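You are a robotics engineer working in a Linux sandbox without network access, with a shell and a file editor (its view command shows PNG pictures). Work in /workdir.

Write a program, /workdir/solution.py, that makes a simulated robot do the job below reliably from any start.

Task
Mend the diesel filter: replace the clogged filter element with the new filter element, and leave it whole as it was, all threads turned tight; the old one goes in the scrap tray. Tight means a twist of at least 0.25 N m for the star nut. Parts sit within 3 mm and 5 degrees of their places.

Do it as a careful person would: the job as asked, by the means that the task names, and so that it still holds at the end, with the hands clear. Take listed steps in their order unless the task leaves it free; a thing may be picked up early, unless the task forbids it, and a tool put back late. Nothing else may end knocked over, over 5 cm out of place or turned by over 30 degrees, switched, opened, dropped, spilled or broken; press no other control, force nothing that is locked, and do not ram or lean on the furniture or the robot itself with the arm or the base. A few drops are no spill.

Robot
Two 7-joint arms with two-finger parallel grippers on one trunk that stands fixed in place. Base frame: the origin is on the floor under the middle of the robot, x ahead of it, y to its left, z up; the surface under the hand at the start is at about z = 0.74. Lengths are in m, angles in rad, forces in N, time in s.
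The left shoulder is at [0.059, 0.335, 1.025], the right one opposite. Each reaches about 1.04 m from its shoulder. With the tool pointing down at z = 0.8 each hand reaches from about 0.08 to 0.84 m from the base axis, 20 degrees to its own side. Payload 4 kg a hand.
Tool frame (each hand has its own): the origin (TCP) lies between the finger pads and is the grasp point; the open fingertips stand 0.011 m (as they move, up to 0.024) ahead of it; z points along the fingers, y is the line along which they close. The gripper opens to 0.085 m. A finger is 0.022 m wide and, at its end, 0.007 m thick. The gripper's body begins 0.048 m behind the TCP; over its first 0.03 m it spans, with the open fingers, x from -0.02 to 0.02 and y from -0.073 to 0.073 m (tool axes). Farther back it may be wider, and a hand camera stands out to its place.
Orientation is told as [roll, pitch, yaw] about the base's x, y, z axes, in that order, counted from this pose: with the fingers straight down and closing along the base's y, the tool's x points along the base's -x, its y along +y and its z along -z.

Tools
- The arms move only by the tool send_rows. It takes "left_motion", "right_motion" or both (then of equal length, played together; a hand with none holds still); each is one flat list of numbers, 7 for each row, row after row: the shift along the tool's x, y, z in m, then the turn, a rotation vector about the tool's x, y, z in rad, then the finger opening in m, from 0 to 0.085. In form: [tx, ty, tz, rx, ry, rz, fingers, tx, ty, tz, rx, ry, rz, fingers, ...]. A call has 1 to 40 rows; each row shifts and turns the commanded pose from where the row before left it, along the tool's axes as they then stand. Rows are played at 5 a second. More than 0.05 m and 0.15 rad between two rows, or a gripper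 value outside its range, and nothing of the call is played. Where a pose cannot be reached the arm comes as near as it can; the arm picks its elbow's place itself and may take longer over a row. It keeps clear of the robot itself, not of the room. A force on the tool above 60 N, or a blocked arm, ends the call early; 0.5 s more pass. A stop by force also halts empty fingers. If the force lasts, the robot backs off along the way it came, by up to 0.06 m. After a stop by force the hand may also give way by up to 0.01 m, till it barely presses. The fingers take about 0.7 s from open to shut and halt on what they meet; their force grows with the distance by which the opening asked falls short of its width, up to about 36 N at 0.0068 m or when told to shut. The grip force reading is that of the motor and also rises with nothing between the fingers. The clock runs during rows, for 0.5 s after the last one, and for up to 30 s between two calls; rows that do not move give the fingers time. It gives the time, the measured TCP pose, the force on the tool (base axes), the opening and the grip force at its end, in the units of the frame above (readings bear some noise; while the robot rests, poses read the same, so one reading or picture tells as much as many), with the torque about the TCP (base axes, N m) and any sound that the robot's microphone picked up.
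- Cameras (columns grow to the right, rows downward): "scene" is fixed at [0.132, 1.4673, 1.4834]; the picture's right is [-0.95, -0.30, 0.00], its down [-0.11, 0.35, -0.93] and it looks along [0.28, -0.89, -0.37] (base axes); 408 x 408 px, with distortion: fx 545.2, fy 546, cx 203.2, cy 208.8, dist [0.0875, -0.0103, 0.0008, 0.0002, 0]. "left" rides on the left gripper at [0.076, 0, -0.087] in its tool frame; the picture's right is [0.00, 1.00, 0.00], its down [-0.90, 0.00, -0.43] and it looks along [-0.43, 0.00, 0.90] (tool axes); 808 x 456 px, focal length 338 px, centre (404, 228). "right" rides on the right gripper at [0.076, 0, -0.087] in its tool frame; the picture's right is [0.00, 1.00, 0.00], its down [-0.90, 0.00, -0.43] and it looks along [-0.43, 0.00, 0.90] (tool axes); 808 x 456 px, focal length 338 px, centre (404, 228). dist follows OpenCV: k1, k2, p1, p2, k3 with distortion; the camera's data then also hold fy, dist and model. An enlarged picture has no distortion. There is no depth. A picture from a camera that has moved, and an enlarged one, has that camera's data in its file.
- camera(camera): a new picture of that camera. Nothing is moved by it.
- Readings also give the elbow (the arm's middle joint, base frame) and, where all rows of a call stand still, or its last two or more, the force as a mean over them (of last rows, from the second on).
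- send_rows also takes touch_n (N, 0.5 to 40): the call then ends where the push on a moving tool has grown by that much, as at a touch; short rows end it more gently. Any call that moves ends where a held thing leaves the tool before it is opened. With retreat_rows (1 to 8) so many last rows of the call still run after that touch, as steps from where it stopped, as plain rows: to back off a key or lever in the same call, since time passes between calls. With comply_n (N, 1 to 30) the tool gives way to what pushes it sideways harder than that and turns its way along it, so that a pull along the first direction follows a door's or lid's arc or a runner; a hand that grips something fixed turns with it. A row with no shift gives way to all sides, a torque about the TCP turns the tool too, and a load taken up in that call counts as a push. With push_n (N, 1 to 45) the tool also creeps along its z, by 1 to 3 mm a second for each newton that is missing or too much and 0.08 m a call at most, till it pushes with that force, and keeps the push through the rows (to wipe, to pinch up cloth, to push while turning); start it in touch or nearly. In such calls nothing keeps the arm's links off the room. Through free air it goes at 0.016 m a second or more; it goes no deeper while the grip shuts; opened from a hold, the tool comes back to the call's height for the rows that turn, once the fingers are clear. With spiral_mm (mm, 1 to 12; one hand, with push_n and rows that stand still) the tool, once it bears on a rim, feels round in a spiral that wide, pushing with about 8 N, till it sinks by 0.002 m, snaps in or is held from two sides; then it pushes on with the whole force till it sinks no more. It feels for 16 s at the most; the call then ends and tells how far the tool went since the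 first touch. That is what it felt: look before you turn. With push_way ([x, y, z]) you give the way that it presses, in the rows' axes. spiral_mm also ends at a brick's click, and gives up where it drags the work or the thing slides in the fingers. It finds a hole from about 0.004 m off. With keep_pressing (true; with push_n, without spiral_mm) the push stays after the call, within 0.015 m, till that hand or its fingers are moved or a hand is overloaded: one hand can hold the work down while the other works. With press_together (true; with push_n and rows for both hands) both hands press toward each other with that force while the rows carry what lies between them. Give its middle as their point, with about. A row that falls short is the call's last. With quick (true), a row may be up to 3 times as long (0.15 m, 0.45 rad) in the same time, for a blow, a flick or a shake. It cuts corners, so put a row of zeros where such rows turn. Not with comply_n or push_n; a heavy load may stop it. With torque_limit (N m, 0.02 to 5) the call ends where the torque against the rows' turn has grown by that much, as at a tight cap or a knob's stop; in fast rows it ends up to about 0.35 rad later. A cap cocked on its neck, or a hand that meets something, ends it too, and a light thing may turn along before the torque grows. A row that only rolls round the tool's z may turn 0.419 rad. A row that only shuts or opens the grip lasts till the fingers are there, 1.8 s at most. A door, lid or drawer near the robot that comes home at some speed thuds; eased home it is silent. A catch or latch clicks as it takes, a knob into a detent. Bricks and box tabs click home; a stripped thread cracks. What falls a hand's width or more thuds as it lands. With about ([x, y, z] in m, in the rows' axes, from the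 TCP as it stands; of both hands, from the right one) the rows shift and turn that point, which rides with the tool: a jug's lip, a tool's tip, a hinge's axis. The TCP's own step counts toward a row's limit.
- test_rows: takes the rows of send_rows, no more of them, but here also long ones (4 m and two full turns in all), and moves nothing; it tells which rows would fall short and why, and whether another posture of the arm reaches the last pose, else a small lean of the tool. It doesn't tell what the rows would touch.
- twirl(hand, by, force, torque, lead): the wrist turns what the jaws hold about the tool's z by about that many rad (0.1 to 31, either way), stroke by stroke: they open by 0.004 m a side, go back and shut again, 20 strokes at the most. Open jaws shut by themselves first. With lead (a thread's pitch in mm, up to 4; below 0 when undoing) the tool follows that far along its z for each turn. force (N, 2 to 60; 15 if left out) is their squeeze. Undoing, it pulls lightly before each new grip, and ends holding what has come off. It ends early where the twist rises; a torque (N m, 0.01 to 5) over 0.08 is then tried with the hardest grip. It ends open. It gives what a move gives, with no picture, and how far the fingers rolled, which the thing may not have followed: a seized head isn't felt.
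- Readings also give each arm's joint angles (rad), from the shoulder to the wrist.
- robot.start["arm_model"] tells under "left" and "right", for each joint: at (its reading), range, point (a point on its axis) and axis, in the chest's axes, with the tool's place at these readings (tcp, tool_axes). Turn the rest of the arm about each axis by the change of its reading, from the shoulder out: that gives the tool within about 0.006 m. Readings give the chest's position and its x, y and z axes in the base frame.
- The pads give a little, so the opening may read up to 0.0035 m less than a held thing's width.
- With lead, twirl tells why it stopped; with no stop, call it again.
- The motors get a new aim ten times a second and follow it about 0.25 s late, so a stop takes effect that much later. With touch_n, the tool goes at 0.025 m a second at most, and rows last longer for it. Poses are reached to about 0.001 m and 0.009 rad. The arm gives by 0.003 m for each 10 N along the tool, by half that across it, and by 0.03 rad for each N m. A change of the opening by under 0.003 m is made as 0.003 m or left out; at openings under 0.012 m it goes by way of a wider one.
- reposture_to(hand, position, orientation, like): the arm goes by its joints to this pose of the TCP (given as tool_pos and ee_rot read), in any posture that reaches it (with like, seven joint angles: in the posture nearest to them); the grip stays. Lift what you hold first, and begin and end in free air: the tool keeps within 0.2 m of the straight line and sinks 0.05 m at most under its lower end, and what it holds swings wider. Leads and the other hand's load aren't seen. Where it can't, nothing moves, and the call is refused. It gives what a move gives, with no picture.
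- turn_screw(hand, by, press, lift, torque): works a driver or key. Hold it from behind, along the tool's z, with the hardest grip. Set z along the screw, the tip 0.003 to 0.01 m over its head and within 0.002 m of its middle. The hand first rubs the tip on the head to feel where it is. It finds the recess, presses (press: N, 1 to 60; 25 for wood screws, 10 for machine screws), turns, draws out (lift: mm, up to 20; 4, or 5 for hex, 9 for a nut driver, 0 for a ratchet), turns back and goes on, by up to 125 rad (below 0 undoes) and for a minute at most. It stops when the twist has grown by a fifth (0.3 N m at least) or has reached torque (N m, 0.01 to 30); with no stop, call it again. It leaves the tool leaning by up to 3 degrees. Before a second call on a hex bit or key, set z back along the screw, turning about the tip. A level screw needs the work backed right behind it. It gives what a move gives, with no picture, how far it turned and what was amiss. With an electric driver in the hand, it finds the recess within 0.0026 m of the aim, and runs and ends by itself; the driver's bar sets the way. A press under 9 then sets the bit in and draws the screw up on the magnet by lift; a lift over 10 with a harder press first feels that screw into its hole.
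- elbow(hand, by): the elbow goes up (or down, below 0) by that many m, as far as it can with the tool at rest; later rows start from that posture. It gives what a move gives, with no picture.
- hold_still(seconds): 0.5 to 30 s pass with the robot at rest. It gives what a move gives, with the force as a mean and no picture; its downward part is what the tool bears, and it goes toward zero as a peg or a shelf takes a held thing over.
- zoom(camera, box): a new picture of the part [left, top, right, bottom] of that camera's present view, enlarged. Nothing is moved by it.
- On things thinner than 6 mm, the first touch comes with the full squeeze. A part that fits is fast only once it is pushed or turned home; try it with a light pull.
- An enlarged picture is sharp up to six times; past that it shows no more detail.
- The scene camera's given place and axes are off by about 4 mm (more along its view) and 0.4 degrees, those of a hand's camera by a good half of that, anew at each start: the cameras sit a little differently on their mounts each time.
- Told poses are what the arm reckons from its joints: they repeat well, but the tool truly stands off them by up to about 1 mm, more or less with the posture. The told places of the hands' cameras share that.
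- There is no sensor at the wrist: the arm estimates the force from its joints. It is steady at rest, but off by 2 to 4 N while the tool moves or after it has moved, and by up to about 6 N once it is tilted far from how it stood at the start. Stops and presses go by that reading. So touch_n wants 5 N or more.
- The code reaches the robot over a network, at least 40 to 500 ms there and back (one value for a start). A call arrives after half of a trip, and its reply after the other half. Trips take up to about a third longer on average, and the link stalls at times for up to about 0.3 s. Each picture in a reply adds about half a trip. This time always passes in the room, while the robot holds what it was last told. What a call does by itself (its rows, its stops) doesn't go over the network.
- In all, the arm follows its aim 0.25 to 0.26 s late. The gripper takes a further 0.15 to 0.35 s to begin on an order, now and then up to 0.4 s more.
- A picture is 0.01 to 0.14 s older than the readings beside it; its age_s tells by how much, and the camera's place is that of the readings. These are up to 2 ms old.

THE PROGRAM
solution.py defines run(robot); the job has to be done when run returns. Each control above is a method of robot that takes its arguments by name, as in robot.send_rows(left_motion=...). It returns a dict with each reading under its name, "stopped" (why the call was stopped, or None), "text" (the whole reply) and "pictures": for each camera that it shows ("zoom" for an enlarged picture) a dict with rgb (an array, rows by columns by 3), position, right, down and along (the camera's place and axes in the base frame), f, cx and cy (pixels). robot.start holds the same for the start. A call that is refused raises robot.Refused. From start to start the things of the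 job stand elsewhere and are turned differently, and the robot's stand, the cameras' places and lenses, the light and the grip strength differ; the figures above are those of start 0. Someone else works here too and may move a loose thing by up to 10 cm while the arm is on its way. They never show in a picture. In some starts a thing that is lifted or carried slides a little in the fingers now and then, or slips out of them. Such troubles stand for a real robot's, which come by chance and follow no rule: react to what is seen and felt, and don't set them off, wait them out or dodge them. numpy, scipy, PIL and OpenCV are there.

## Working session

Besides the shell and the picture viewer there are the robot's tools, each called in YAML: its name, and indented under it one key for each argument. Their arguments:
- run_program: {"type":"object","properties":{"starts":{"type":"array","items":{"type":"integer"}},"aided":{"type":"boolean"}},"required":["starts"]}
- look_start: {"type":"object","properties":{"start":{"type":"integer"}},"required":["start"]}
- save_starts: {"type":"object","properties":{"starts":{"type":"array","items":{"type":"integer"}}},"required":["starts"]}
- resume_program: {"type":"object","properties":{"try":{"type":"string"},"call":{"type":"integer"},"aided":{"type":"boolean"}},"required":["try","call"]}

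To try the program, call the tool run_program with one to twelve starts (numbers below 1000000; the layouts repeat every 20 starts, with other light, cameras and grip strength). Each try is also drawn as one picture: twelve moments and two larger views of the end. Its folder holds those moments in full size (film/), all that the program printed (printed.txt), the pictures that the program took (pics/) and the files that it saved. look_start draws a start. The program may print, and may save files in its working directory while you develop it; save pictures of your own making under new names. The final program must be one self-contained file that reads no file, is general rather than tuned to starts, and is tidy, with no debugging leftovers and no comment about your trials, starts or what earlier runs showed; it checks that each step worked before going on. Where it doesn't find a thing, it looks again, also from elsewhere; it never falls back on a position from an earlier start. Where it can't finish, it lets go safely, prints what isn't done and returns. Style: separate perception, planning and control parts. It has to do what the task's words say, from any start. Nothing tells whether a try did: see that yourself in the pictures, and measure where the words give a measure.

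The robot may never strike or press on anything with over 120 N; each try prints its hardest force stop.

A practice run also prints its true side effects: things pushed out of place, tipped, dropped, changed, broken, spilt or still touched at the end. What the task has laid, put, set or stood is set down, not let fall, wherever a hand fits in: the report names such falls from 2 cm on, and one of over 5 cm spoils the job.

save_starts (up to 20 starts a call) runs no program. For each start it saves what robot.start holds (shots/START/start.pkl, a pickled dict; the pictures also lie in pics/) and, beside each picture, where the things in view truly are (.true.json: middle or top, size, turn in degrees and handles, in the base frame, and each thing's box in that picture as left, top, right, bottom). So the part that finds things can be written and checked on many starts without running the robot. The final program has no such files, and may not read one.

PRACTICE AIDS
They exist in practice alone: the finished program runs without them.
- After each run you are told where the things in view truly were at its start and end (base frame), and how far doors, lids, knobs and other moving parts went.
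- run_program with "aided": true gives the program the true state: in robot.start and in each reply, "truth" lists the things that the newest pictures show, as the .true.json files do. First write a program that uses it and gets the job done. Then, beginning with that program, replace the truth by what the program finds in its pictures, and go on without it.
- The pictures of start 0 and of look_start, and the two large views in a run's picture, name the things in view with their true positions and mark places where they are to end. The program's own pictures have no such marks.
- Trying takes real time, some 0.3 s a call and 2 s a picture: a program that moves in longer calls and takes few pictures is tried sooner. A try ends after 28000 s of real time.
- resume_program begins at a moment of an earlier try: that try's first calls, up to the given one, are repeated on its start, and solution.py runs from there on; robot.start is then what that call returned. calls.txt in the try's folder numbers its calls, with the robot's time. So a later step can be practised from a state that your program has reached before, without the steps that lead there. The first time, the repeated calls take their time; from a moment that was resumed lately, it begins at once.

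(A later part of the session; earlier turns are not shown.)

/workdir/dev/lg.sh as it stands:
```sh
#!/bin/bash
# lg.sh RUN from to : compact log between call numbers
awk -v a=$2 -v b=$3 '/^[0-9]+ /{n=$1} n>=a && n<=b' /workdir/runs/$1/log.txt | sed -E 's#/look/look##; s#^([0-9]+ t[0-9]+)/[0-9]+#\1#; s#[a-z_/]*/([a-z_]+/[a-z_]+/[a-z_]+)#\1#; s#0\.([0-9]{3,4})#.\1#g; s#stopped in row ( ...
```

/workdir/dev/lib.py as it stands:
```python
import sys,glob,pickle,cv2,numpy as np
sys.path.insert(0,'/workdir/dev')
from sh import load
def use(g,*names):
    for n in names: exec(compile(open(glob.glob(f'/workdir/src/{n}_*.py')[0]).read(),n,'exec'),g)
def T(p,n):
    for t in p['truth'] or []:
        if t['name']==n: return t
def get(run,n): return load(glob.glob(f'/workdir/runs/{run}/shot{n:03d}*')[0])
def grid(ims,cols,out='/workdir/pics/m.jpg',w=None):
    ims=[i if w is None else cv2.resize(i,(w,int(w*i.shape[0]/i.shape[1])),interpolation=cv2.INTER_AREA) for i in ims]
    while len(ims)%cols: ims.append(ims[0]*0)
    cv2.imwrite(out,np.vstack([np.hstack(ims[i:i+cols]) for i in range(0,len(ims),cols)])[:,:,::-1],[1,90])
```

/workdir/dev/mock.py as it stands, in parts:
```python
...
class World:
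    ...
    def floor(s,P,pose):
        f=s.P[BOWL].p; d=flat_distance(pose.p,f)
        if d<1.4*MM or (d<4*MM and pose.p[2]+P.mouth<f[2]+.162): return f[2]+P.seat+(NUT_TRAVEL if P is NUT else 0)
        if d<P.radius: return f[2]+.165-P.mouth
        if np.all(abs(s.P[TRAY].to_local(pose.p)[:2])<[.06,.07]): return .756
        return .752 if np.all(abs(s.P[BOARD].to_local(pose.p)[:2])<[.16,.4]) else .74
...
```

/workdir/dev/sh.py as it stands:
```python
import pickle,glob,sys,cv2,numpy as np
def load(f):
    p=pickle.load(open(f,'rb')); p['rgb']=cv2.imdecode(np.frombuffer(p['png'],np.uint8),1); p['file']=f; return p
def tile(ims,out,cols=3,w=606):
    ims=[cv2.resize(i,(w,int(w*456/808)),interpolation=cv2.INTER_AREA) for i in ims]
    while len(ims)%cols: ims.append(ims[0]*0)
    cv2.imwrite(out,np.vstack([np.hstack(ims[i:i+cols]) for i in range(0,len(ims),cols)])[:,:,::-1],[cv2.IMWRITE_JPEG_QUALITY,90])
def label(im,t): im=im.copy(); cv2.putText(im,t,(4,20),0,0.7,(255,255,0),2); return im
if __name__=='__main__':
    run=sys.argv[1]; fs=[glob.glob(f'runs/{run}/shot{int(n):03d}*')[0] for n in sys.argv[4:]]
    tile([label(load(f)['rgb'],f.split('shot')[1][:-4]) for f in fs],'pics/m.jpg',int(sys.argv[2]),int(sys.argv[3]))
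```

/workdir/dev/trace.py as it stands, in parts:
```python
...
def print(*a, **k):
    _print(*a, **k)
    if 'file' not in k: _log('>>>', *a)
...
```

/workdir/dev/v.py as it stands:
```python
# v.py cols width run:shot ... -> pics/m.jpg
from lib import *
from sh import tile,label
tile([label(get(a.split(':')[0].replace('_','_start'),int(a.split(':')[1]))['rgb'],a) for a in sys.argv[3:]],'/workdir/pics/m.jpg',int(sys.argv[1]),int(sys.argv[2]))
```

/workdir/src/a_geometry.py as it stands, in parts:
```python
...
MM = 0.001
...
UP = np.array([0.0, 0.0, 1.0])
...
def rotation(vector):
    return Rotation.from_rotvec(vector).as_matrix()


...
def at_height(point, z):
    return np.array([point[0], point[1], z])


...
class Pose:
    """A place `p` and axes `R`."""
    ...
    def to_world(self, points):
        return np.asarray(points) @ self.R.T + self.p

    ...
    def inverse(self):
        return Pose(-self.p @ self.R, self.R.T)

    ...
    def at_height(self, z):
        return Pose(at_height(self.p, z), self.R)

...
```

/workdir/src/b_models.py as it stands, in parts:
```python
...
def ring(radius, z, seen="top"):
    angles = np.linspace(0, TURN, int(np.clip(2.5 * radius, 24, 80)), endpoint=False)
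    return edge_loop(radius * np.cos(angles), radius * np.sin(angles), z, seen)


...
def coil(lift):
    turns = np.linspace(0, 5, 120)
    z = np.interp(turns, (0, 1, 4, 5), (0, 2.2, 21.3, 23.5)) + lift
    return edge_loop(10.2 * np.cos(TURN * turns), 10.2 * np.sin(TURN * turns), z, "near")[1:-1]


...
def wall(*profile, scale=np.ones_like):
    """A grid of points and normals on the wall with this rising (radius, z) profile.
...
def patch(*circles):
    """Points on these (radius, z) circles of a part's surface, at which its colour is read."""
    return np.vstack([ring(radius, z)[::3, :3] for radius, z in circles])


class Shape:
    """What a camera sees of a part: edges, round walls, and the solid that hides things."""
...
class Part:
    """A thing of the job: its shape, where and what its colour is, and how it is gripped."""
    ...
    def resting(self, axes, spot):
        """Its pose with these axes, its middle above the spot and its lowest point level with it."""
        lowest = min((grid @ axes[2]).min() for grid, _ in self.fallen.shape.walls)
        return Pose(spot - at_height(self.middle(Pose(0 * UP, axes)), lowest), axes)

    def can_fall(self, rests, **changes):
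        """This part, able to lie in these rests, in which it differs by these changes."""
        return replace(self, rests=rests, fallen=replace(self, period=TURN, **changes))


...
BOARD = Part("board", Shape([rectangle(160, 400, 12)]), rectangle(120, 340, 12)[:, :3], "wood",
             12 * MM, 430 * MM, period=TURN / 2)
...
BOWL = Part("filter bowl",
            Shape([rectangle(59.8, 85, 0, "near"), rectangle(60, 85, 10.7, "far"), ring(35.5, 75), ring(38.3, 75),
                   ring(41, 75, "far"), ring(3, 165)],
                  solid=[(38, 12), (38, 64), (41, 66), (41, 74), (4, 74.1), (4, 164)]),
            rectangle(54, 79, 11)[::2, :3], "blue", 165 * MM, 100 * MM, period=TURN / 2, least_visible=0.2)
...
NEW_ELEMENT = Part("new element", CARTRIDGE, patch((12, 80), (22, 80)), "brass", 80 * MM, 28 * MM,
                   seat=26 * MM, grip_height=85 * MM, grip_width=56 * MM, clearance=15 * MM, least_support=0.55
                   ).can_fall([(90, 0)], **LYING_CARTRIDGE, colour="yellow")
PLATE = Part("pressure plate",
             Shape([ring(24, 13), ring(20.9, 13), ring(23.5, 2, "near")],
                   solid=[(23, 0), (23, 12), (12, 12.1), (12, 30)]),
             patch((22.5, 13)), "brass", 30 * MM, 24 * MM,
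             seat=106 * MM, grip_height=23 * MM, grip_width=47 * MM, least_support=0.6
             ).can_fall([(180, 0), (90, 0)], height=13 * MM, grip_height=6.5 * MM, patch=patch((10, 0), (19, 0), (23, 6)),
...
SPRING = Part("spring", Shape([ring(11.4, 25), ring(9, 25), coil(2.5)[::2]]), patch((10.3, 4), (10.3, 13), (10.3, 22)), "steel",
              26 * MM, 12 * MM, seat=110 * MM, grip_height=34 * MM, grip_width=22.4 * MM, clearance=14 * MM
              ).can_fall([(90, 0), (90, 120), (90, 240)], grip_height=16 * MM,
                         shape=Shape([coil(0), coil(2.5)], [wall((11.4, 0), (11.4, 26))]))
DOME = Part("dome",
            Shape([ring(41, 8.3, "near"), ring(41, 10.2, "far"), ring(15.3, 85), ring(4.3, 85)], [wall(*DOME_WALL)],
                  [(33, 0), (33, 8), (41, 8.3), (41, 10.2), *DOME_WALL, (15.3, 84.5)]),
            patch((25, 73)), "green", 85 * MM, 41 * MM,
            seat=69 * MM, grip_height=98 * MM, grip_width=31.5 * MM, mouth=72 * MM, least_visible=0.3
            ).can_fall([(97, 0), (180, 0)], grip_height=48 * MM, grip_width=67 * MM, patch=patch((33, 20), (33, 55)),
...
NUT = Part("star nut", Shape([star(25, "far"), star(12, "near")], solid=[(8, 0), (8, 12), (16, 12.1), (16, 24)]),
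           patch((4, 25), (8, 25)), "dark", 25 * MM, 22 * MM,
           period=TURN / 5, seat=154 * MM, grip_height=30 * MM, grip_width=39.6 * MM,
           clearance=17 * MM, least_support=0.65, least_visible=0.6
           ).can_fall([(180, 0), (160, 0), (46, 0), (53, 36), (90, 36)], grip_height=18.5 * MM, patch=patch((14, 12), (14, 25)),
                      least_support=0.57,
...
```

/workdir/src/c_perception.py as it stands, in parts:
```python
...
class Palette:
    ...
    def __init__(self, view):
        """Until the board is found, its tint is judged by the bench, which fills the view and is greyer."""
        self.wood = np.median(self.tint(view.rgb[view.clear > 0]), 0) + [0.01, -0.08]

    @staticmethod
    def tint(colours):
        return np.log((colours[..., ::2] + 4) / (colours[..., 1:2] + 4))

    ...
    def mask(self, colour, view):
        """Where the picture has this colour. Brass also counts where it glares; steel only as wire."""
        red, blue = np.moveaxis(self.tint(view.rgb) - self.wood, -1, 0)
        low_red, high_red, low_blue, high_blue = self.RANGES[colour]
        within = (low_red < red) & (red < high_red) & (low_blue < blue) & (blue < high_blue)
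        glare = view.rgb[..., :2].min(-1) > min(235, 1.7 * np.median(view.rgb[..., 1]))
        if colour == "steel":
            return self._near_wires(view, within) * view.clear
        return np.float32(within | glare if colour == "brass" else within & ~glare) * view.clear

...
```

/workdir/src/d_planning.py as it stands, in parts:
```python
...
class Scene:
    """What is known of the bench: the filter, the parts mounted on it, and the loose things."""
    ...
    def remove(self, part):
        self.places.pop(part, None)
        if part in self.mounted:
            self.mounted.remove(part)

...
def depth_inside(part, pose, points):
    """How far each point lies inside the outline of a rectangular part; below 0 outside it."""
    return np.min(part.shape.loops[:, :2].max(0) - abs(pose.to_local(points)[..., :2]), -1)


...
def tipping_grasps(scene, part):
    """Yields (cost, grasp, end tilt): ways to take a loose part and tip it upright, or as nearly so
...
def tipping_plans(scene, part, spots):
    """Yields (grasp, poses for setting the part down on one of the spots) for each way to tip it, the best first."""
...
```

```bash
cd /workdir; python3 - <<'E'
import re
def sub(f,a,b):
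    s=open(f).read(); assert s.count(a)==1,(f,a,s.count(a)); open(f,'w').write(s.replace(a,b))
sub('src/c_perception.py','''        self.wood = np.median(self.tint(view.rgb[view.clear > 0]), 0) + [0.01, -0.08]
''','''        self.wood = np.median(self.tint(view.rgb[view.clear > 0]), 0) + [0.01, -0.08]
        self.brightness = np.median(view.rgb[view.clear > 0, 1])
''')
sub('src/c_perception.py','''min(235, 1.7 * np.median(view.rgb[..., 1]))''','''min(235, 1.7 * self.brightness)''')
E
cd dev; time python3 e1.py element,plate,nut,dome 027,028,030 2>&1 | cut -c1-330; cp ../src/c_perception.py /tmp/c_new.py; cp old6/c_perception.py ../src/; python3 e1.py element,plate,nut,dome 027,028,030 2>&1 | cut -c1-330; cp /tmp/c_new.py ../src/c_perception.py
```

```text
clogged element 138/138 sup [0.74 0.82 0.88 0.92] vis [0.48 0.48 0.56] col [0.97 1.   1.  ] rms [1.1 1.1 0.7] max [2.8 2.5 1.7]
    027_48:27 0.74 v0.54 c1.00; 028_67:27 0.77 v0.52 c1.00; 027_58:27 0.80 v0.55 c1.00; 027_42:27 0.81 v0.50 c1.00; 028_68:28 0.82 v0.52 c1.00; 028_70:27 0.82 v0.51 c1.00; 030_72:28 0.82 v0.57 c1.00
new element 106/106 sup [0.79 0.85 0.89 0.91] vis [0.49 0.5  1.  ] col [1. 1. 1.] rms [1.  1.  0.3] max [2.1 2.3 1. ]
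    030_72:34 0.79 v1.00 c1.00; 030_72:35 0.79 v1.00 c1.00; 027_29:33 0.80 v1.00 c1.00; 027_48:33 0.83 v1.00 c1.00; 028_71:43 0.85 v0.55 c1.00; 027_58:37 0.85 v0.54 c1.00; 028_64:34 0.86 v1.00 c1.00
pressure plate 216/216 sup [0.67 0.74 0.84 0.88] vis [0.91 0.91 1.  ] col [0.84 0.94 1.  ] rms [0.9 1.  0.4] max [2.  3.4 1.5]
    028_71:70 0.67 v0.91 c1.00; 027_57:44 0.70 v0.91 c1.00; 027_29:44 0.71 v0.92 c1.00; 030_72:45 0.71 v0.93 c1.00; 028_70:43 0.71 v0.92 c1.00; 027_48:43 0.71 v0.91 c1.00; 027_57:43 0.73 v0.91 c1.00
dome 188/188 sup [0.7  0.77 0.82 0.85] vis [0.79 0.8  0.92] col [0.9 1.  1. ] rms [1.  1.  0.5] max [2.  2.  2.4]
    027_29:17 0.70 v0.93 c1.00; 027_29:47 0.72 v1.00 c1.00; 030_72:18 0.73 v0.91 c1.00; 030_72:49 0.73 v1.00 c1.00; 027_29:53 0.74 v1.00 c1.00; 028_70:17 0.74 v0.88 c1.00; 027_57:17 0.75 v0.88 c1.00
star nut 260/260 sup [0.88 0.92 0.95 0.96] vis [1. 1. 1.] col [1. 1. 1.] rms [1.  1.1 0.5] max [2.5 3.1 1.6]
    030_41:56 0.88 v1.00 c1.00; 030_74:53 0.89 v1.00 c1.00; 028_70:53 0.89 v1.00 c1.00; 027_29:63 0.90 v1.00 c1.00; 027_29:60 0.91 v1.00 c1.00; 028_69:53 0.91 v1.00 c1.00; 027_48:57 0.91 v1.00 c1.00
clogged element 137/138 sup [0.74 0.82 0.88 0.92] vis [0.48 0.48 0.56] col [0.45 1.   1.  ] rms [1.1 1.1 0.7] max [2.8 2.5 1.7]
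    030_40:36 MISS 0.86 v1.00 c0.45; 027_48:27 0.74 v0.54 c1.00; 028_67:27 0.77 v0.52 c1.00; 027_58:27 0.80 v0.55 c1.00; 027_42:27 0.81 v0.50 c1.00; 028_68:28 0.82 v0.52 c1.00; 028_70:27 0.82 v0.51 c1.00
new element 106/106 sup [0.79 0.85 0.89 0.91] vis [0.49 0.5  1.  ] col [0.97 1.   1.  ] rms [1.  1.  0.3] max [2.1 2.3 1. ]
    030_72:34 0.79 v1.00 c1.00; 030_72:35 0.79 v1.00 c1.00; 027_29:33 0.80 v1.00 c1.00; 027_48:33 0.83 v1.00 c1.00; 028_71:43 0.85 v0.55 c1.00; 027_58:37 0.85 v0.54 c1.00; 028_64:34 0.86 v1.00 c1.00
pressure plate 216/216 sup [0.67 0.74 0.84 0.88] vis [0.91 0.91 1.  ] col [0.84 0.94 1.  ] rms [0.9 1.  0.4] max [2.  3.4 1.5]
    028_71:70 0.67 v0.91 c1.00; 027_57:44 0.70 v0.91 c1.00; 027_29:44 0.71 v0.92 c1.00; 030_72:45 0.71 v0.93 c1.00; 028_70:43 0.71 v0.92 c1.00; 027_48:43 0.71 v0.91 c1.00; 027_57:43 0.73 v0.91 c1.00
dome 188/188 sup [0.7  0.77 0.82 0.85] vis [0.79 0.8  0.92] col [0.9 1.  1. ] rms [1.  1.  0.5] max [2.  2.  2.4]
    027_29:17 0.70 v0.93 c1.00; 027_29:47 0.72 v1.00 c1.00; 030_72:18 0.73 v0.91 c1.00; 030_72:49 0.73 v1.00 c1.00; 027_29:53 0.74 v1.00 c1.00; 028_70:17 0.74 v0.88 c1.00; 027_57:17 0.75 v0.88 c1.00
star nut 260/260 sup [0.88 0.92 0.95 0.96] vis [1. 1. 1.] col [1. 1. 1.] rms [1.  1.1 0.5] max [2.5 3.1 1.6]
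    030_41:56 0.88 v1.00 c1.00; 030_74:53 0.89 v1.00 c1.00; 028_70:53 0.89 v1.00 c1.00; 027_29:63 0.90 v1.00 c1.00; 027_29:60 0.91 v1.00 c1.00; 028_69:53 0.91 v1.00 c1.00; 027_48:57 0.91 v1.00 c1.00
real	1m57.408s
user	3m43.679s
sys	0m4.756s
```

```bash
cd /workdir; grep -n "brightness" src/c_perception.py; diff -rq src dev/old6; cat dev/e13.py; cat dev/t8.py; cat dev/mockall.sh; wc -l dev/mock*.py
```

```text
190:        self.brightness = np.median(view.rgb[view.clear > 0, 1])
205:        glare = view.rgb[..., :2].min(-1) > min(235, 1.7 * self.brightness)
Files src/c_perception.py and dev/old6/c_perception.py differ
from e1 import *
run='030_start76'; pal=palette(run); D=[]
for n in (61,62,63,64,65,66,84):
    p=get(run,n); t=[t for t in p['truth'] if 'spring' in t['name']]
    D.append((p,Pose(at_height(t[0]['centre'],t[0]['foot_top_z'][0])),Finder(mk(p,p['mount']),pal)))
for R,r,lo,hi in product((10.9,11.1,11.3),(8.4,8.8),(1.5,),(24,25)):
    S=Shape([ring(R,hi,'far'),ring(R,lo,'near'),ring(r,hi,'near'),ring(r,lo,'far')],[wall((R,2),(R,24))]); o=f'{R} {r} {lo} {hi}'
    for p,T,F in D:
        P=replace(SPRING,shape=S,least_support=.3)
        q=F.locate_held(P,T.shifted([0,0,-.002]),p['R'][:,1]) if 'held' in p['tag'] else F.locate(P,T.shifted([.003,.002,0]),12*MM)
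        if q is None: o+=f' | None'; continue
        c,s,_=support(Body(S,q),F.view); o+=f' | {c/s:.2f} {flat_distance(q.p,T.p)*1e3:.1f} {(q.p-T.p)[2]*1e3:4.1f}'
    print(o)
from lib import *
use(globals(),'a','b','c','d')
rng=np.random.default_rng(0)
for P,l,s in ((SPRING,90,0),(NUT,46,0),(NUT,53,36),(NUT,180,0),(PLATE,180,0),(DOME,97,0),(NEW_ELEMENT,90,0)):
    n=0
    while n<40:
        sc=Scene(Pose([.585,.07,.752])); sc.board=Pose([.655,.07,.74]); sc.remove(P)
        c=np.array([.5,.12,0])+np.r_[rng.normal(0,.1,2),0]; c[2]=sc.floor(c)
        if c[0]<.28 or depth_inside(BOWL,sc.filter,c)>-P.radius or abs(depth_inside(BOARD,sc.board,c))<P.radius*.7: continue
        n+=1; az=rng.uniform(0,6.28)
        sc.places[P]=P.resting(rotation(az*UP)@Rotation.from_euler('zy',(s,l),degrees=True).as_matrix(),c)
        spot=np.array([.38,.3,.74]); G=list(islice(tipping_plans(sc,P,[spot]),40))
        if not any(p for g,p in G): print(P.name,l,c.round(3),round(np.degrees(az)),len(G),'board',round(depth_inside(BOARD,sc.board,c),3),'bowl',round(depth_inside(BOWL,sc.filter,c),3))
#!/bin/bash
# mockall.sh [opts]: all 20 layouts; prints only what is not plain success
cd /workdir; (python3 dev/mock.py "$@" 0 1 2 3 4 5 6 7 8 9 > /tmp/a.txt 2>&1 & python3 dev/mock.py "$@" 10 11 12 13 14 15 16 17 18 19 > /tmp/b.txt 2>&1; wait)
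cat /tmp/a.txt /tmp/b.txt | tr '\n' ' ' | sed -E 's/(D=[0-9.]+\.\.[0-9.]+)/\1/g; s/ ([0-9]{1,2} (The|Trying|Stopped|Traceback))/\n\1/g' | sed 's/The filter is mended. *//; s/Trying again: /T:/g' | cut -c1-330; echo
  133 dev/mock.py
   27 dev/mock0.py
  160 total
```

```bash
cd /workdir; python3 dev/v.py 2 700 030_76:53 030_76:84 ; grep -n "spring" runs/030_start76/log.txt | grep -v NONE | sed -E 's#[a-z_/]*/([a-z_]+/[a-z_]+/[a-z_]+)#\1#' | cut -c1-150 | tail -50; cat runs/030_start76/printed.txt
```

```text
424:258 t496/721 carry/travel/move 2  p 0.5959 0.0135 0.9763 r -0.002 -0.003 2.599 F -1.5 0.2 2.3 Mz 0.05 w 0.0223 j7 -0.073 j13 0.4 -0.2
425:259 t499/724 enter_stud/lower_to/feel 9 {'touch_n': 5.0} p 0.5960 0.0144 0.9592 r -0.002 -0.003 2.599 F -1.4 1.0 1.3 Mz 0.11 w 0.0223 j7 -0.077 j1
426:260 camera #75 filter_in_place/look/look
427:      T spring 0.596 0.013 0.928 138.0 7
429:261 t501/729 lower_to_seat/lower_to/feel 17 {'touch_n': 6.0} p 0.5964 0.0141 0.9458 r -0.002 -0.003 2.599 F -1.0 1.7 1.4 Mz 0.07 w 0.0223 j7 -0.08
430:262 t502/732 lower_to_seat/lower_to/feel 12 {'touch_n': 6.0} p 0.5964 0.0140 0.9458 r -0.002 -0.003 2.599 F -1.4 1.8 1.1 Mz 0.13 w 0.0223 j7 -0.08
431:>>> Trying again: the spring stuck on the stud.
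433:264 t505/736 sight_stud/travel/move 4  p 0.5468 0.0426 0.9651 r 0.000 -0.003 2.599 F 0.1 0.6 1.7 Mz -0.06 w 0.0223 j7 -0.098 j13 0.4 -0.2
434:265 zoom #76 sight_filter/look/look
435:      T spring 0.547 0.042 0.933 138.0 7
437:266 t507/740 carry/travel/move 5  p 0.5954 0.0138 0.9857 r 0.000 -0.002 2.606 F 0.3 -0.3 0.9 Mz 0.1 w 0.0223 j7 -0.077 j13 0.5 -0.2
438:267 zoom #77 enter_stud/sight_held/look
439:      T spring 0.596 0.013 0.954 138.0 7
440:      locate spring 0.2s 0.5863 0.0182 0.9334 yaw -15.0 lean 1.0 moved 1.2 -1.2 2.2 m 28 err -9.7 5.2 -20.6
441:      locate spring 0.0s 0.5855 0.0199 0.9252 yaw -15.0 lean 0.8 moved 0.4 0.5 -1.1 m 21 err -10.5 6.9 -28.8
442:      locate spring 0.0s 0.5804 0.0225 0.9210 yaw -15.0 lean 2.3 moved -4.7 3.1 -0.2 m 29 err -15.6 9.5 -33.0
443:      locate spring 0.0s 0.5864 0.0186 0.9334 yaw -15.0 lean 0.0 moved 0.0 0.4 -0.0 m 34 err -9.6 5.6 -20.6
444:      locate_held spring 0.3s 0.5864 0.0186 0.9334 yaw -15.0 lean 0.0 moved 1.2 -0.8 2.1 m 34 err -9.6 5.6 -20.6
445:268 t508/742 carry/travel/move 2  p 0.5949 0.0146 0.9748 r 0.000 -0.002 2.608 F -0.6 -1.2 1.3 Mz -0.07 w 0.0223 j7 -0.079 j13 0.4 -0.2
446:269 t511/746 enter_stud/lower_to/feel 9 {'touch_n': 5.0} p 0.5952 0.0142 0.9571 r 0.000 -0.002 2.608 F -2.1 -1.0 -0.1 Mz 0.23 w 0.0223 j7 -0.082 j
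447:270 camera #78 filter_in_place/look/look
448:      T spring 0.595 0.013 0.925 138.0 7
450:271 t513/751 lower_to_seat/lower_to/feel 17 {'touch_n': 6.0} p 0.5940 0.0143 0.9460 r 0.000 -0.002 2.608 F 0.1 0.0 0.6 Mz -0.05 w 0.0223 j7 -0.086
451:272 t514/755 lower_to_seat/lower_to/feel 13 {'touch_n': 6.0} p 0.5940 0.0142 0.9460 r 0.000 -0.002 2.608 F 0.7 0.0 0.2 Mz 0.05 w 0.0223 j7 -0.086 
452:>>> Trying again: the spring stuck on the stud.
454:274 t517/758 sight_stud/travel/move 4  p 0.5481 0.0426 0.9650 r 0.000 -0.002 2.599 F -1.9 0.4 0.5 Mz 0.09 w 0.0223 j7 -0.089 j13 0.4 -0.2
455:275 zoom #79 sight_filter/look/look
456:      T spring 0.548 0.042 0.933 138.0 7
458:276 t519/762 carry/travel/move 5  p 0.5955 0.0148 0.9831 r 0.000 -0.002 2.597 F 0.4 1.7 -0.2 Mz 0.02 w 0.0223 j7 -0.065 j13 0.5 -0.2
459:277 zoom #80 enter_stud/sight_held/look
460:      T spring 0.596 0.014 0.951 138.0 7
461:      locate spring 0.2s 0.5867 0.0181 0.9319 yaw -15.5 lean 2.1 moved 0.2 -1.5 1.1 m 26 err -9.3 4.1 -19.1
462:      locate spring 0.0s 0.5849 0.0223 0.9255 yaw -15.5 lean 2.4 moved -1.6 2.6 -0.4 m 15 err -11.1 8.3 -25.5
463:      locate spring 0.0s 0.5818 0.0230 0.9215 yaw -15.6 lean 2.2 moved -4.8 3.4 0.7 m 13 err -14.2 9.0 -29.5
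464:      locate_held spring 0.2s 0.5867 0.0181 0.9319 yaw -15.5 lean 2.1 moved 0.2 -1.5 1.1 m 26 err -9.3 4.1 -19.1
465:278 t520/765 carry/travel/move 2  p 0.5954 0.0151 0.9732 r -0.033 -0.017 2.598 F -1.1 -0.3 0.7 Mz 0.03 w 0.0223 j7 -0.077 j13 0.5 -0.2
466:279 t522/768 enter_stud/lower_to/feel 9 {'touch_n': 5.0} p 0.5956 0.0146 0.9563 r -0.031 -0.017 2.598 F -0.5 -0.8 3.4 Mz 0.06 w 0.0223 j7 -0.082 j
467:280 camera #81 filter_in_place/look/look
468:      T spring 0.596 0.014 0.939 138.0 9
470:281 t525/772 lower_to_seat/lower_to/feel 17 {'touch_n': 6.0} p 0.5957 0.0144 0.9457 r -0.033 -0.017 2.598 F -0.3 0.5 2.0 Mz -0.06 w 0.0223 j7 -0.0
471:282 t526/776 lower_to_seat/lower_to/feel 13 {'touch_n': 6.0} p 0.5953 0.0142 0.9457 r -0.033 -0.017 2.598 F -0.4 0.7 2.2 Mz -0.05 w 0.0223 j7 -0.0
472:>>> Stopped: the spring stuck on the stud. Not done: see that the spring sits on the pressure plate; fit the dome; screw the star nut tight; check
475:      T spring 0.582 0.022 1.063 138.0 9
478:      T spring 0.594 0.186 0.811 153.0 9
479:      locate spring 0.2s 0.5864 0.1901 0.7778 yaw 0.3 lean 2.3 moved 1.8 0.9 1.0 m 21 err -7.8 3.6 -20.2
480:      locate spring 0.0s 0.5840 0.1911 0.7721 yaw 0.3 lean 3.1 moved -0.7 2.0 0.3 m 19 err -10.7 4.8 -25.9
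481:      locate spring 0.0s 0.5803 0.1898 0.7679 yaw 0.2 lean 3.2 moved -4.3 0.6 1.1 m 25 err -14.1 4.4 -30.2
482:      locate_held spring 0.3s 0.5803 0.1898 0.7679 yaw 0.2 lean 3.2 moved -4.3 0.6 -8.9 m 25 err -14.1 4.4 -30.2
488:      T spring 0.597 0.183 0.752 145.0 0
489:      locate spring 0.1s 0.5911 0.1862 0.7366 yaw 0.2 lean 0.0 moved 6.4 -3.3 0.6 m 26 err -5.9 3.2 -15.4
Trying again: a part slipped out of the fingers.
Trying again: the spring stuck on the stud.
Trying again: the spring stuck on the stud.
Trying again: the spring stuck on the stud.
Trying again: the spring stuck on the stud.
Trying again: the spring stuck on the stud.
Stopped: the spring stuck on the stud. Not done: see that the spring sits on the pressure plate; fit the dome; screw the star nut tight; check that the clogged element is still in the tray.
```

View /workdir/pics/m.jpg

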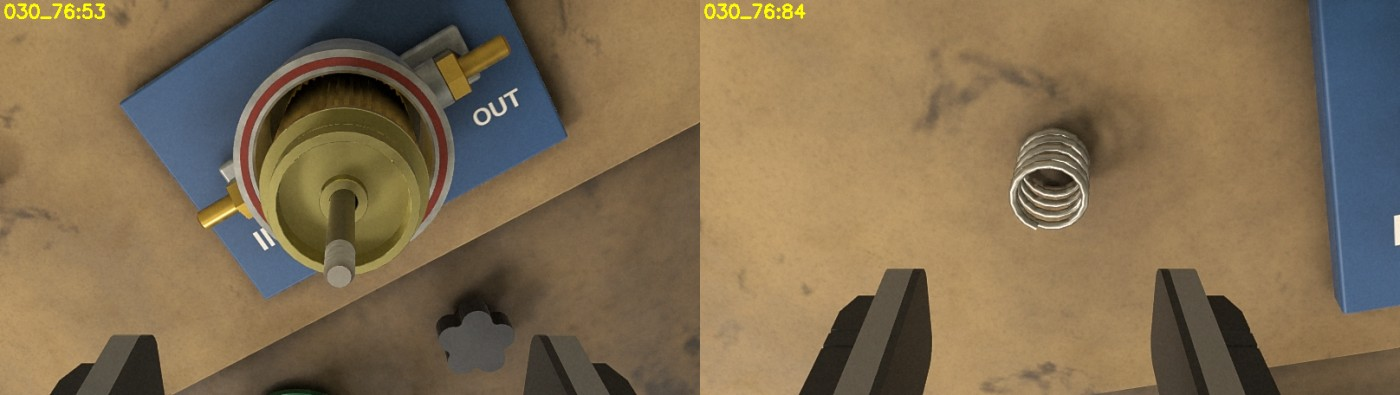

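```bash
cd /workdir; dev/lg.sh 030_start76 240 263 200 | grep -v NONE | tail -50; grep "T filter bowl" runs/030_start76/log.txt | tail -3;  grep -n "T spring" runs/030_start79/log.txt | tail -12; cat runs/030_start79/printed.txt
```

```text
240 camera #69 put_on/start_on_stud/filter_in_place
  T spring .597 .013 0.93 140.0 4
  share blue 1.00 0.78
241 t477 lower_to_seat/lower_to/feel 17 {'touch_n': 6.0} p .5976 .0135 .9460 r 2.597 F -0.9 0.2 3.4 Mz 0.15 w .0223 j7 -.091 j13 0.4 -0.3 STOP8 touch
242 t478 lower_to_seat/lower_to/feel 11 {'touch_n': 6.0} p .5975 .0134 .9459 r 2.597 F -0.6 0.4 2.7 Mz 0.01 w .0223 j7 -.091 j13 0.4 -0.3 STOP3 touch
>>> Trying again: the spring stuck on the stud.
243 t479 regroup/rise_to/move 3  p .5963 .0138 .9870 r 2.597 F -0.3 -0.1 0.6 Mz 0.06 w .0223 j7 -.079 j13 0.4 -0.3
244 t481 sight_stud/travel/move 4  p .5465 .0433 .9652 r 2.608 F -1.3 -0.1 1.3 Mz -0.04 w .0223 j7 -.113 j13 0.4 -0.3
245 zoom #70 start_on_stud/sight_stud/sight_filter
  T spring .546 .042 .933 139.0 7
  locate filter bowl 0.5s .5859 .0193 .7522 yaw -0.3 lean 0.0 moved -0.2 -0.2 0.2 m 194 err 0.9 -0.7 0.2
246 t483 carry/travel/move 5  p .5958 .0140 .9876 r 2.606 F -1.6 0.4 1.1 Mz -0.1 w .0223 j7 -.082 j13 0.4 -0.2
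247 zoom #71 enter_stud/sight_held/look
  T spring .596 .013 .956 139.0 7
  locate spring 0.3s .5851 .0201 .9324 yaw -15.0 lean 0.1 moved 0.1 0.3 1.0 m 28 err -10.9 7.1 -23.6
  locate spring 0.0s .5844 .0218 .9274 yaw -15.0 lean 3.5 moved -0.6 2.0 1.0 m 15 err -11.6 8.8 -28.6
  locate spring 0.0s .5820 .0227 .9209 yaw -15.0 lean 1.2 moved -3.0 2.9 -0.4 m 17 err -14.0 9.7 -35.1
  locate spring 0.0s .5851 .0201 .9325 yaw -15.0 lean 0.1 moved 0.1 -0.1 0.1 m 30 err -10.9 7.1 -23.5
  locate_held spring 0.4s .5851 .0201 .9325 yaw -15.0 lean 0.1 moved 0.1 0.2 1.1 m 30 err -10.9 7.1 -23.5
248 t484 carry/travel/move 2  p .5965 .0134 .9773 r 2.606 F 0.1 -1.2 0.4 Mz 0.2 w .0223 j7 -.086 j13 0.4 -0.2
249 t487 enter_stud/lower_to/feel 9 {'touch_n': 5.0} p .5963 .0135 .9600 r 2.606 F -1.2 -2.4 0.4 Mz -0.02 w .0223 j7 -.089 j13 0.4 -0.2
250 camera #72 put_on/start_on_stud/filter_in_place
  T spring .596 .012 .928 139.0 7
  share blue 1.00 0.78
251 t489 lower_to_seat/lower_to/feel 17 {'touch_n': 6.0} p .5962 .0131 .9459 r 2.606 F -0.3 -1.1 1.8 Mz 0.13 w .0223 j7 -.093 j13 0.4 -0.2 STOP8 touch
252 t490 lower_to_seat/lower_to/feel 12 {'touch_n': 6.0} p .5961 .0131 .9459 r 2.606 F -0.9 -1.3 2.3 Mz 0.13 w .0223 j7 -.093 j13 0.4 -0.2 STOP3 touch
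>>> Trying again: the spring stuck on the stud.
253 t492 regroup/rise_to/move 3  p .5957 .0135 .9857 r 2.606 F -0.2 0.5 -0.2 Mz -0.01 w .0223 j7 -.082 j13 0.4 -0.2
254 t493 sight_stud/travel/move 4  p .5469 .0425 .9648 r 2.599 F 0.5 1.0 2.2 Mz 0.16 w .0223 j7 -.101 j13 0.4 -0.3
255 zoom #73 start_on_stud/sight_stud/sight_filter
  T spring .547 .042 .933 138.0 7
  locate filter bowl 0.5s .5860 .0195 .7521 yaw -0.3 lean 0.0 moved 0.1 0.2 0.1 m 196 err 1.0 -0.5 0.1
256 t495 carry/travel/move 5  p .5968 .0131 .9862 r 2.597 F -1.2 0.3 1.6 Mz -0.04 w .0223 j7 -.072 j13 0.4 -0.2
257 zoom #74 enter_stud/sight_held/look
  T spring .597 .012 .954 138.0 7
  locate spring 0.2s .5863 .0190 .9315 yaw -15.5 lean 0.5 moved 0.1 -0.4 0.4 m 28 err -10.7 7.0 -22.5
  locate spring 0.1s .5831 .0203 .9236 yaw -15.5 lean 2.9 moved -3.1 0.8 -2.5 m 24 err -13.9 8.3 -30.4
  locate spring 0.0s .5812 .0209 .9216 yaw -15.6 lean 2.3 moved -5.0 1.5 0.5 m 22 err -15.8 8.9 -32.4
  locate spring 0.0s .5867 .0189 .9318 yaw -15.5 lean 0.1 moved 0.4 -0.1 0.3 m 30 err -10.3 6.9 -22.2
  locate_held spring 0.3s .5867 .0189 .9318 yaw -15.5 lean 0.1 moved 0.5 -0.6 0.7 m 30 err -10.3 6.9 -22.2
258 t496 carry/travel/move 2  p .5959 .0135 .9763 r 2.599 F -1.5 0.2 2.3 Mz 0.05 w .0223 j7 -.073 j13 0.4 -0.2
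259 t499 enter_stud/lower_to/feel 9 {'touch_n': 5.0} p .5960 .0144 .9592 r 2.599 F -1.4 1.0 1.3 Mz 0.11 w .0223 j7 -.077 j13 0.4 -0.2
260 camera #75 put_on/start_on_stud/filter_in_place
  T spring .596 .013 .928 138.0 7
  share blue 1.00 0.77
261 t501 lower_to_seat/lower_to/feel 17 {'touch_n': 6.0} p .5964 .0141 .9458 r 2.599 F -1.0 1.7 1.4 Mz 0.07 w .0223 j7 -0.08 j13 0.4 -0.2 STOP8 touch
262 t502 lower_to_seat/lower_to/feel 12 {'touch_n': 6.0} p .5964 .0140 .9458 r 2.599 F -1.4 1.8 1.1 Mz 0.13 w .0223 j7 -0.08 j13 0.4 -0.2 STOP3 touch
>>> Trying again: the spring stuck on the stud.
263 t504 regroup/rise_to/move 3  p .5961 .0142 .9853 r 2.599 F -1.2 0.8 0.5 Mz -0.1 w .0223 j7 -0.07 j13 0.4 -0.2
      T filter bowl 0.585 0.02 0.752 -90.0 0
134:      T spring 0.535 0.02 0.862 -90.0 0
150:      T spring 0.395 0.13 0.769 -88.0 0
162:      T spring 0.396 0.141 0.744 -88.0 0
250:      T spring 0.432 0.105 0.753 -176.0 180
Trying again: a part slipped out of the fingers.
Trying again: the fingers met something on the way to the spring.
Stopped: the spring lies where the hand can't take it. Not done: see that the spring sits on the pressure plate; fit the dome; screw the star nut tight; check that the clogged element is still in the tray.
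```

```bash
cd /workdir; cat > dev/sub.py <<'E'
def sub(f,a,b):
    f='/workdir/src/'+{'a':'a_geometry','b':'b_models','c':'c_perception','d':'d_planning','e':'e_control','f':'f_job'}[f]+'.py'
    s=open(f).read(); assert s.count(a)==1,(f,a,s.count(a)); open(f,'w').write(s.replace(a,b))
E
cd dev; python3 - <<'E'
from sub import sub
# B: spring
sub('b','''SPRING = Part("spring", Shape([ring(11.4, 25), ring(9, 25), coil(2.5)[::2]]), patch((10.3, 4), (10.3, 13), (10.3, 22)), "steel",
              26 * MM, 12 * MM, seat=110 * MM, grip_height=34 * MM, grip_width=22.4 * MM, clearance=14 * MM
              ).can_fall([(90, 0), (90, 120), (90, 240)], grip_height=16 * MM,
''','''SPRING = Part("spring",
              Shape([ring(11, 24, "far"), ring(11, 1.5, "near"), ring(8.8, 24, "near"), ring(8.8, 1.5, "far")],
                    [wall((11, 2), (11, 24))]),
              patch((10.3, 4), (10.3, 13), (10.3, 22)), "steel", 26 * MM, 12 * MM,
              seat=110 * MM, seat_margin=4.5 * MM, grip_height=34 * MM, grip_width=22.4 * MM, clearance=14 * MM
              ).can_fall([(90, 0), (90, 120), (90, 240)], grip_height=16 * MM, reversible=True,
''')
sub('b','''    grip_height: float = 0.0    # the TCP''','''    seat_margin: float = 2.2 * MM   # how far off that height it may be seen there
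    grip_height: float = 0.0    # the TCP''')
sub('b','''    fallen: "Part" = None ''','''    reversible: bool = False        # whether either end may be its top
    fallen: "Part" = None ''')
sub('b','''grip_height=52 * MM)''','''grip_height=52 * MM, reversible=True)''')
sub('b','''    def post(self, pose):''','''    def alike(self, pose):
        """The poses that leave it lying just as this one does."""
        return [pose] + [pose @ Pose(self.height * UP, np.diag([1, -1, -1]))] * self.reversible

    def post(self, pose):''')
sub('d','''< 2.2 * MM

    def loose''','''< part.seat_margin

    def loose''')
sub('d','''        self.places[part] = pose
        if flat''','''        self.places[part] = pose if pose.is_fallen else pose.at_height(max(pose.p[2], self.floor(pose.p)))
        if flat''')
# C: both ends
sub('d','''    """Yields (cost, grasp, end tilt): ways to take a loose part and tip it upright, or as nearly so
    as the wrist allows. Low parts are taken with the pads' lowest corners."""
    pose, model, posts = scene.places[part], part.fallen, scene.posts(but=part)
''','''    """Yields (cost, grasp, pose in hand, end tilt): ways to take a loose part and tip it upright,
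    or as nearly so as the wrist allows. Low parts are taken with the pads' lowest corners."""
    model, posts = part.fallen, scene.posts(but=part)
''')
sub('d','def tipping_grasps(scene, part):','def tipping_grasps(scene, part, pose):')
sub('d','''+ effort, grasp, end_tilt''','''+ effort, grasp, in_hand, end_tilt''')
sub('d','''    pose, posts = scene.places[part], scene.posts(but=part)
    for _, grasp, end_tilt in sorted(tipping_grasps(scene, part), key=lambda entry: entry[0]):
        in_hand = grasp.inverse() @ pose
''','''    posts = scene.posts(but=part)
    grasps = [entry for pose in part.fallen.alike(scene.places[part]) for entry in tipping_grasps(scene, part, pose)]
    for _, grasp, in_hand, end_tilt in sorted(grasps, key=lambda entry: entry[0]):
''')
E
cat > t9.py <<'E'
# share of lying parts next to the filter for which there is no tipping plan
from lib import *
use(globals(),'a','b','c','d')
rng=np.random.default_rng(0)
for P,l,s in ((NEW_ELEMENT,90,0),(SPRING,90,0),(NUT,46,0),(NUT,180,0),(PLATE,180,0),(DOME,97,0)):
    n=0; bad=[]
    while n<40:
        sc=Scene(Pose([.585,.07,.752])); sc.board=Pose([.655,.07,.74]); sc.remove(P)
        c=np.array([.55,.12,0])+np.r_[rng.normal(0,.1,2),0]; c[2]=sc.floor(c); az=rng.uniform(0,6.28)
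        if c[0]<.28 or abs(depth_inside(BOARD,sc.board,c))<P.radius*.7: continue
        pose=P.resting(rotation(az*UP)@Rotation.from_euler('zy',(s,l),degrees=True).as_matrix(),c)
        pts=np.vstack([pose.to_world(g.reshape(-1,3)) for g,_ in P.fallen.shape.walls])
        if np.any((depth_inside(BOWL,sc.filter,pts)>0)&(pts[:,2]<.763)&(c[2]<.76)) or np.any(np.linalg.norm(pts[:,:2]-sc.filter.p[:2],axis=1)<.04): continue
        if any(np.any(np.linalg.norm(pts[:,:2]-sc.filter.to_world([0,y,0])[:2],axis=1)<.02) for y in (.06,-.06)): continue
        n+=1; sc.places[P]=pose
        spot=np.array([.38,.3,.74]); G=list(islice(tipping_plans(sc,P,[spot]),40))
        if not any(p for g,p in G): bad.append(f'{((c-sc.filter.p)[:2]*1e3).round()} az{round(np.degrees(az))} {len(G)}')
    print(P.name,l,len(bad),'/',n,'; '.join(bad))
E
time python3 t9.py
```

```text
new element 90 0 / 40 
spring 90 1 / 40 [  -6. -101.] az201 0
star nut 46 2 / 40 [ 46. -73.] az226 0; [-37. -54.] az154 0
star nut 180 5 / 40 [ 81. -51.] az310 0; [95. 65.] az258 0; [95. 15.] az344 0; [ 90. -45.] az204 0; [84. 15.] az355 0
pressure plate 180 0 / 40 
dome 97 0 / 40 
real	1m5.010s
user	1m5.040s
sys	0m0.060s
```

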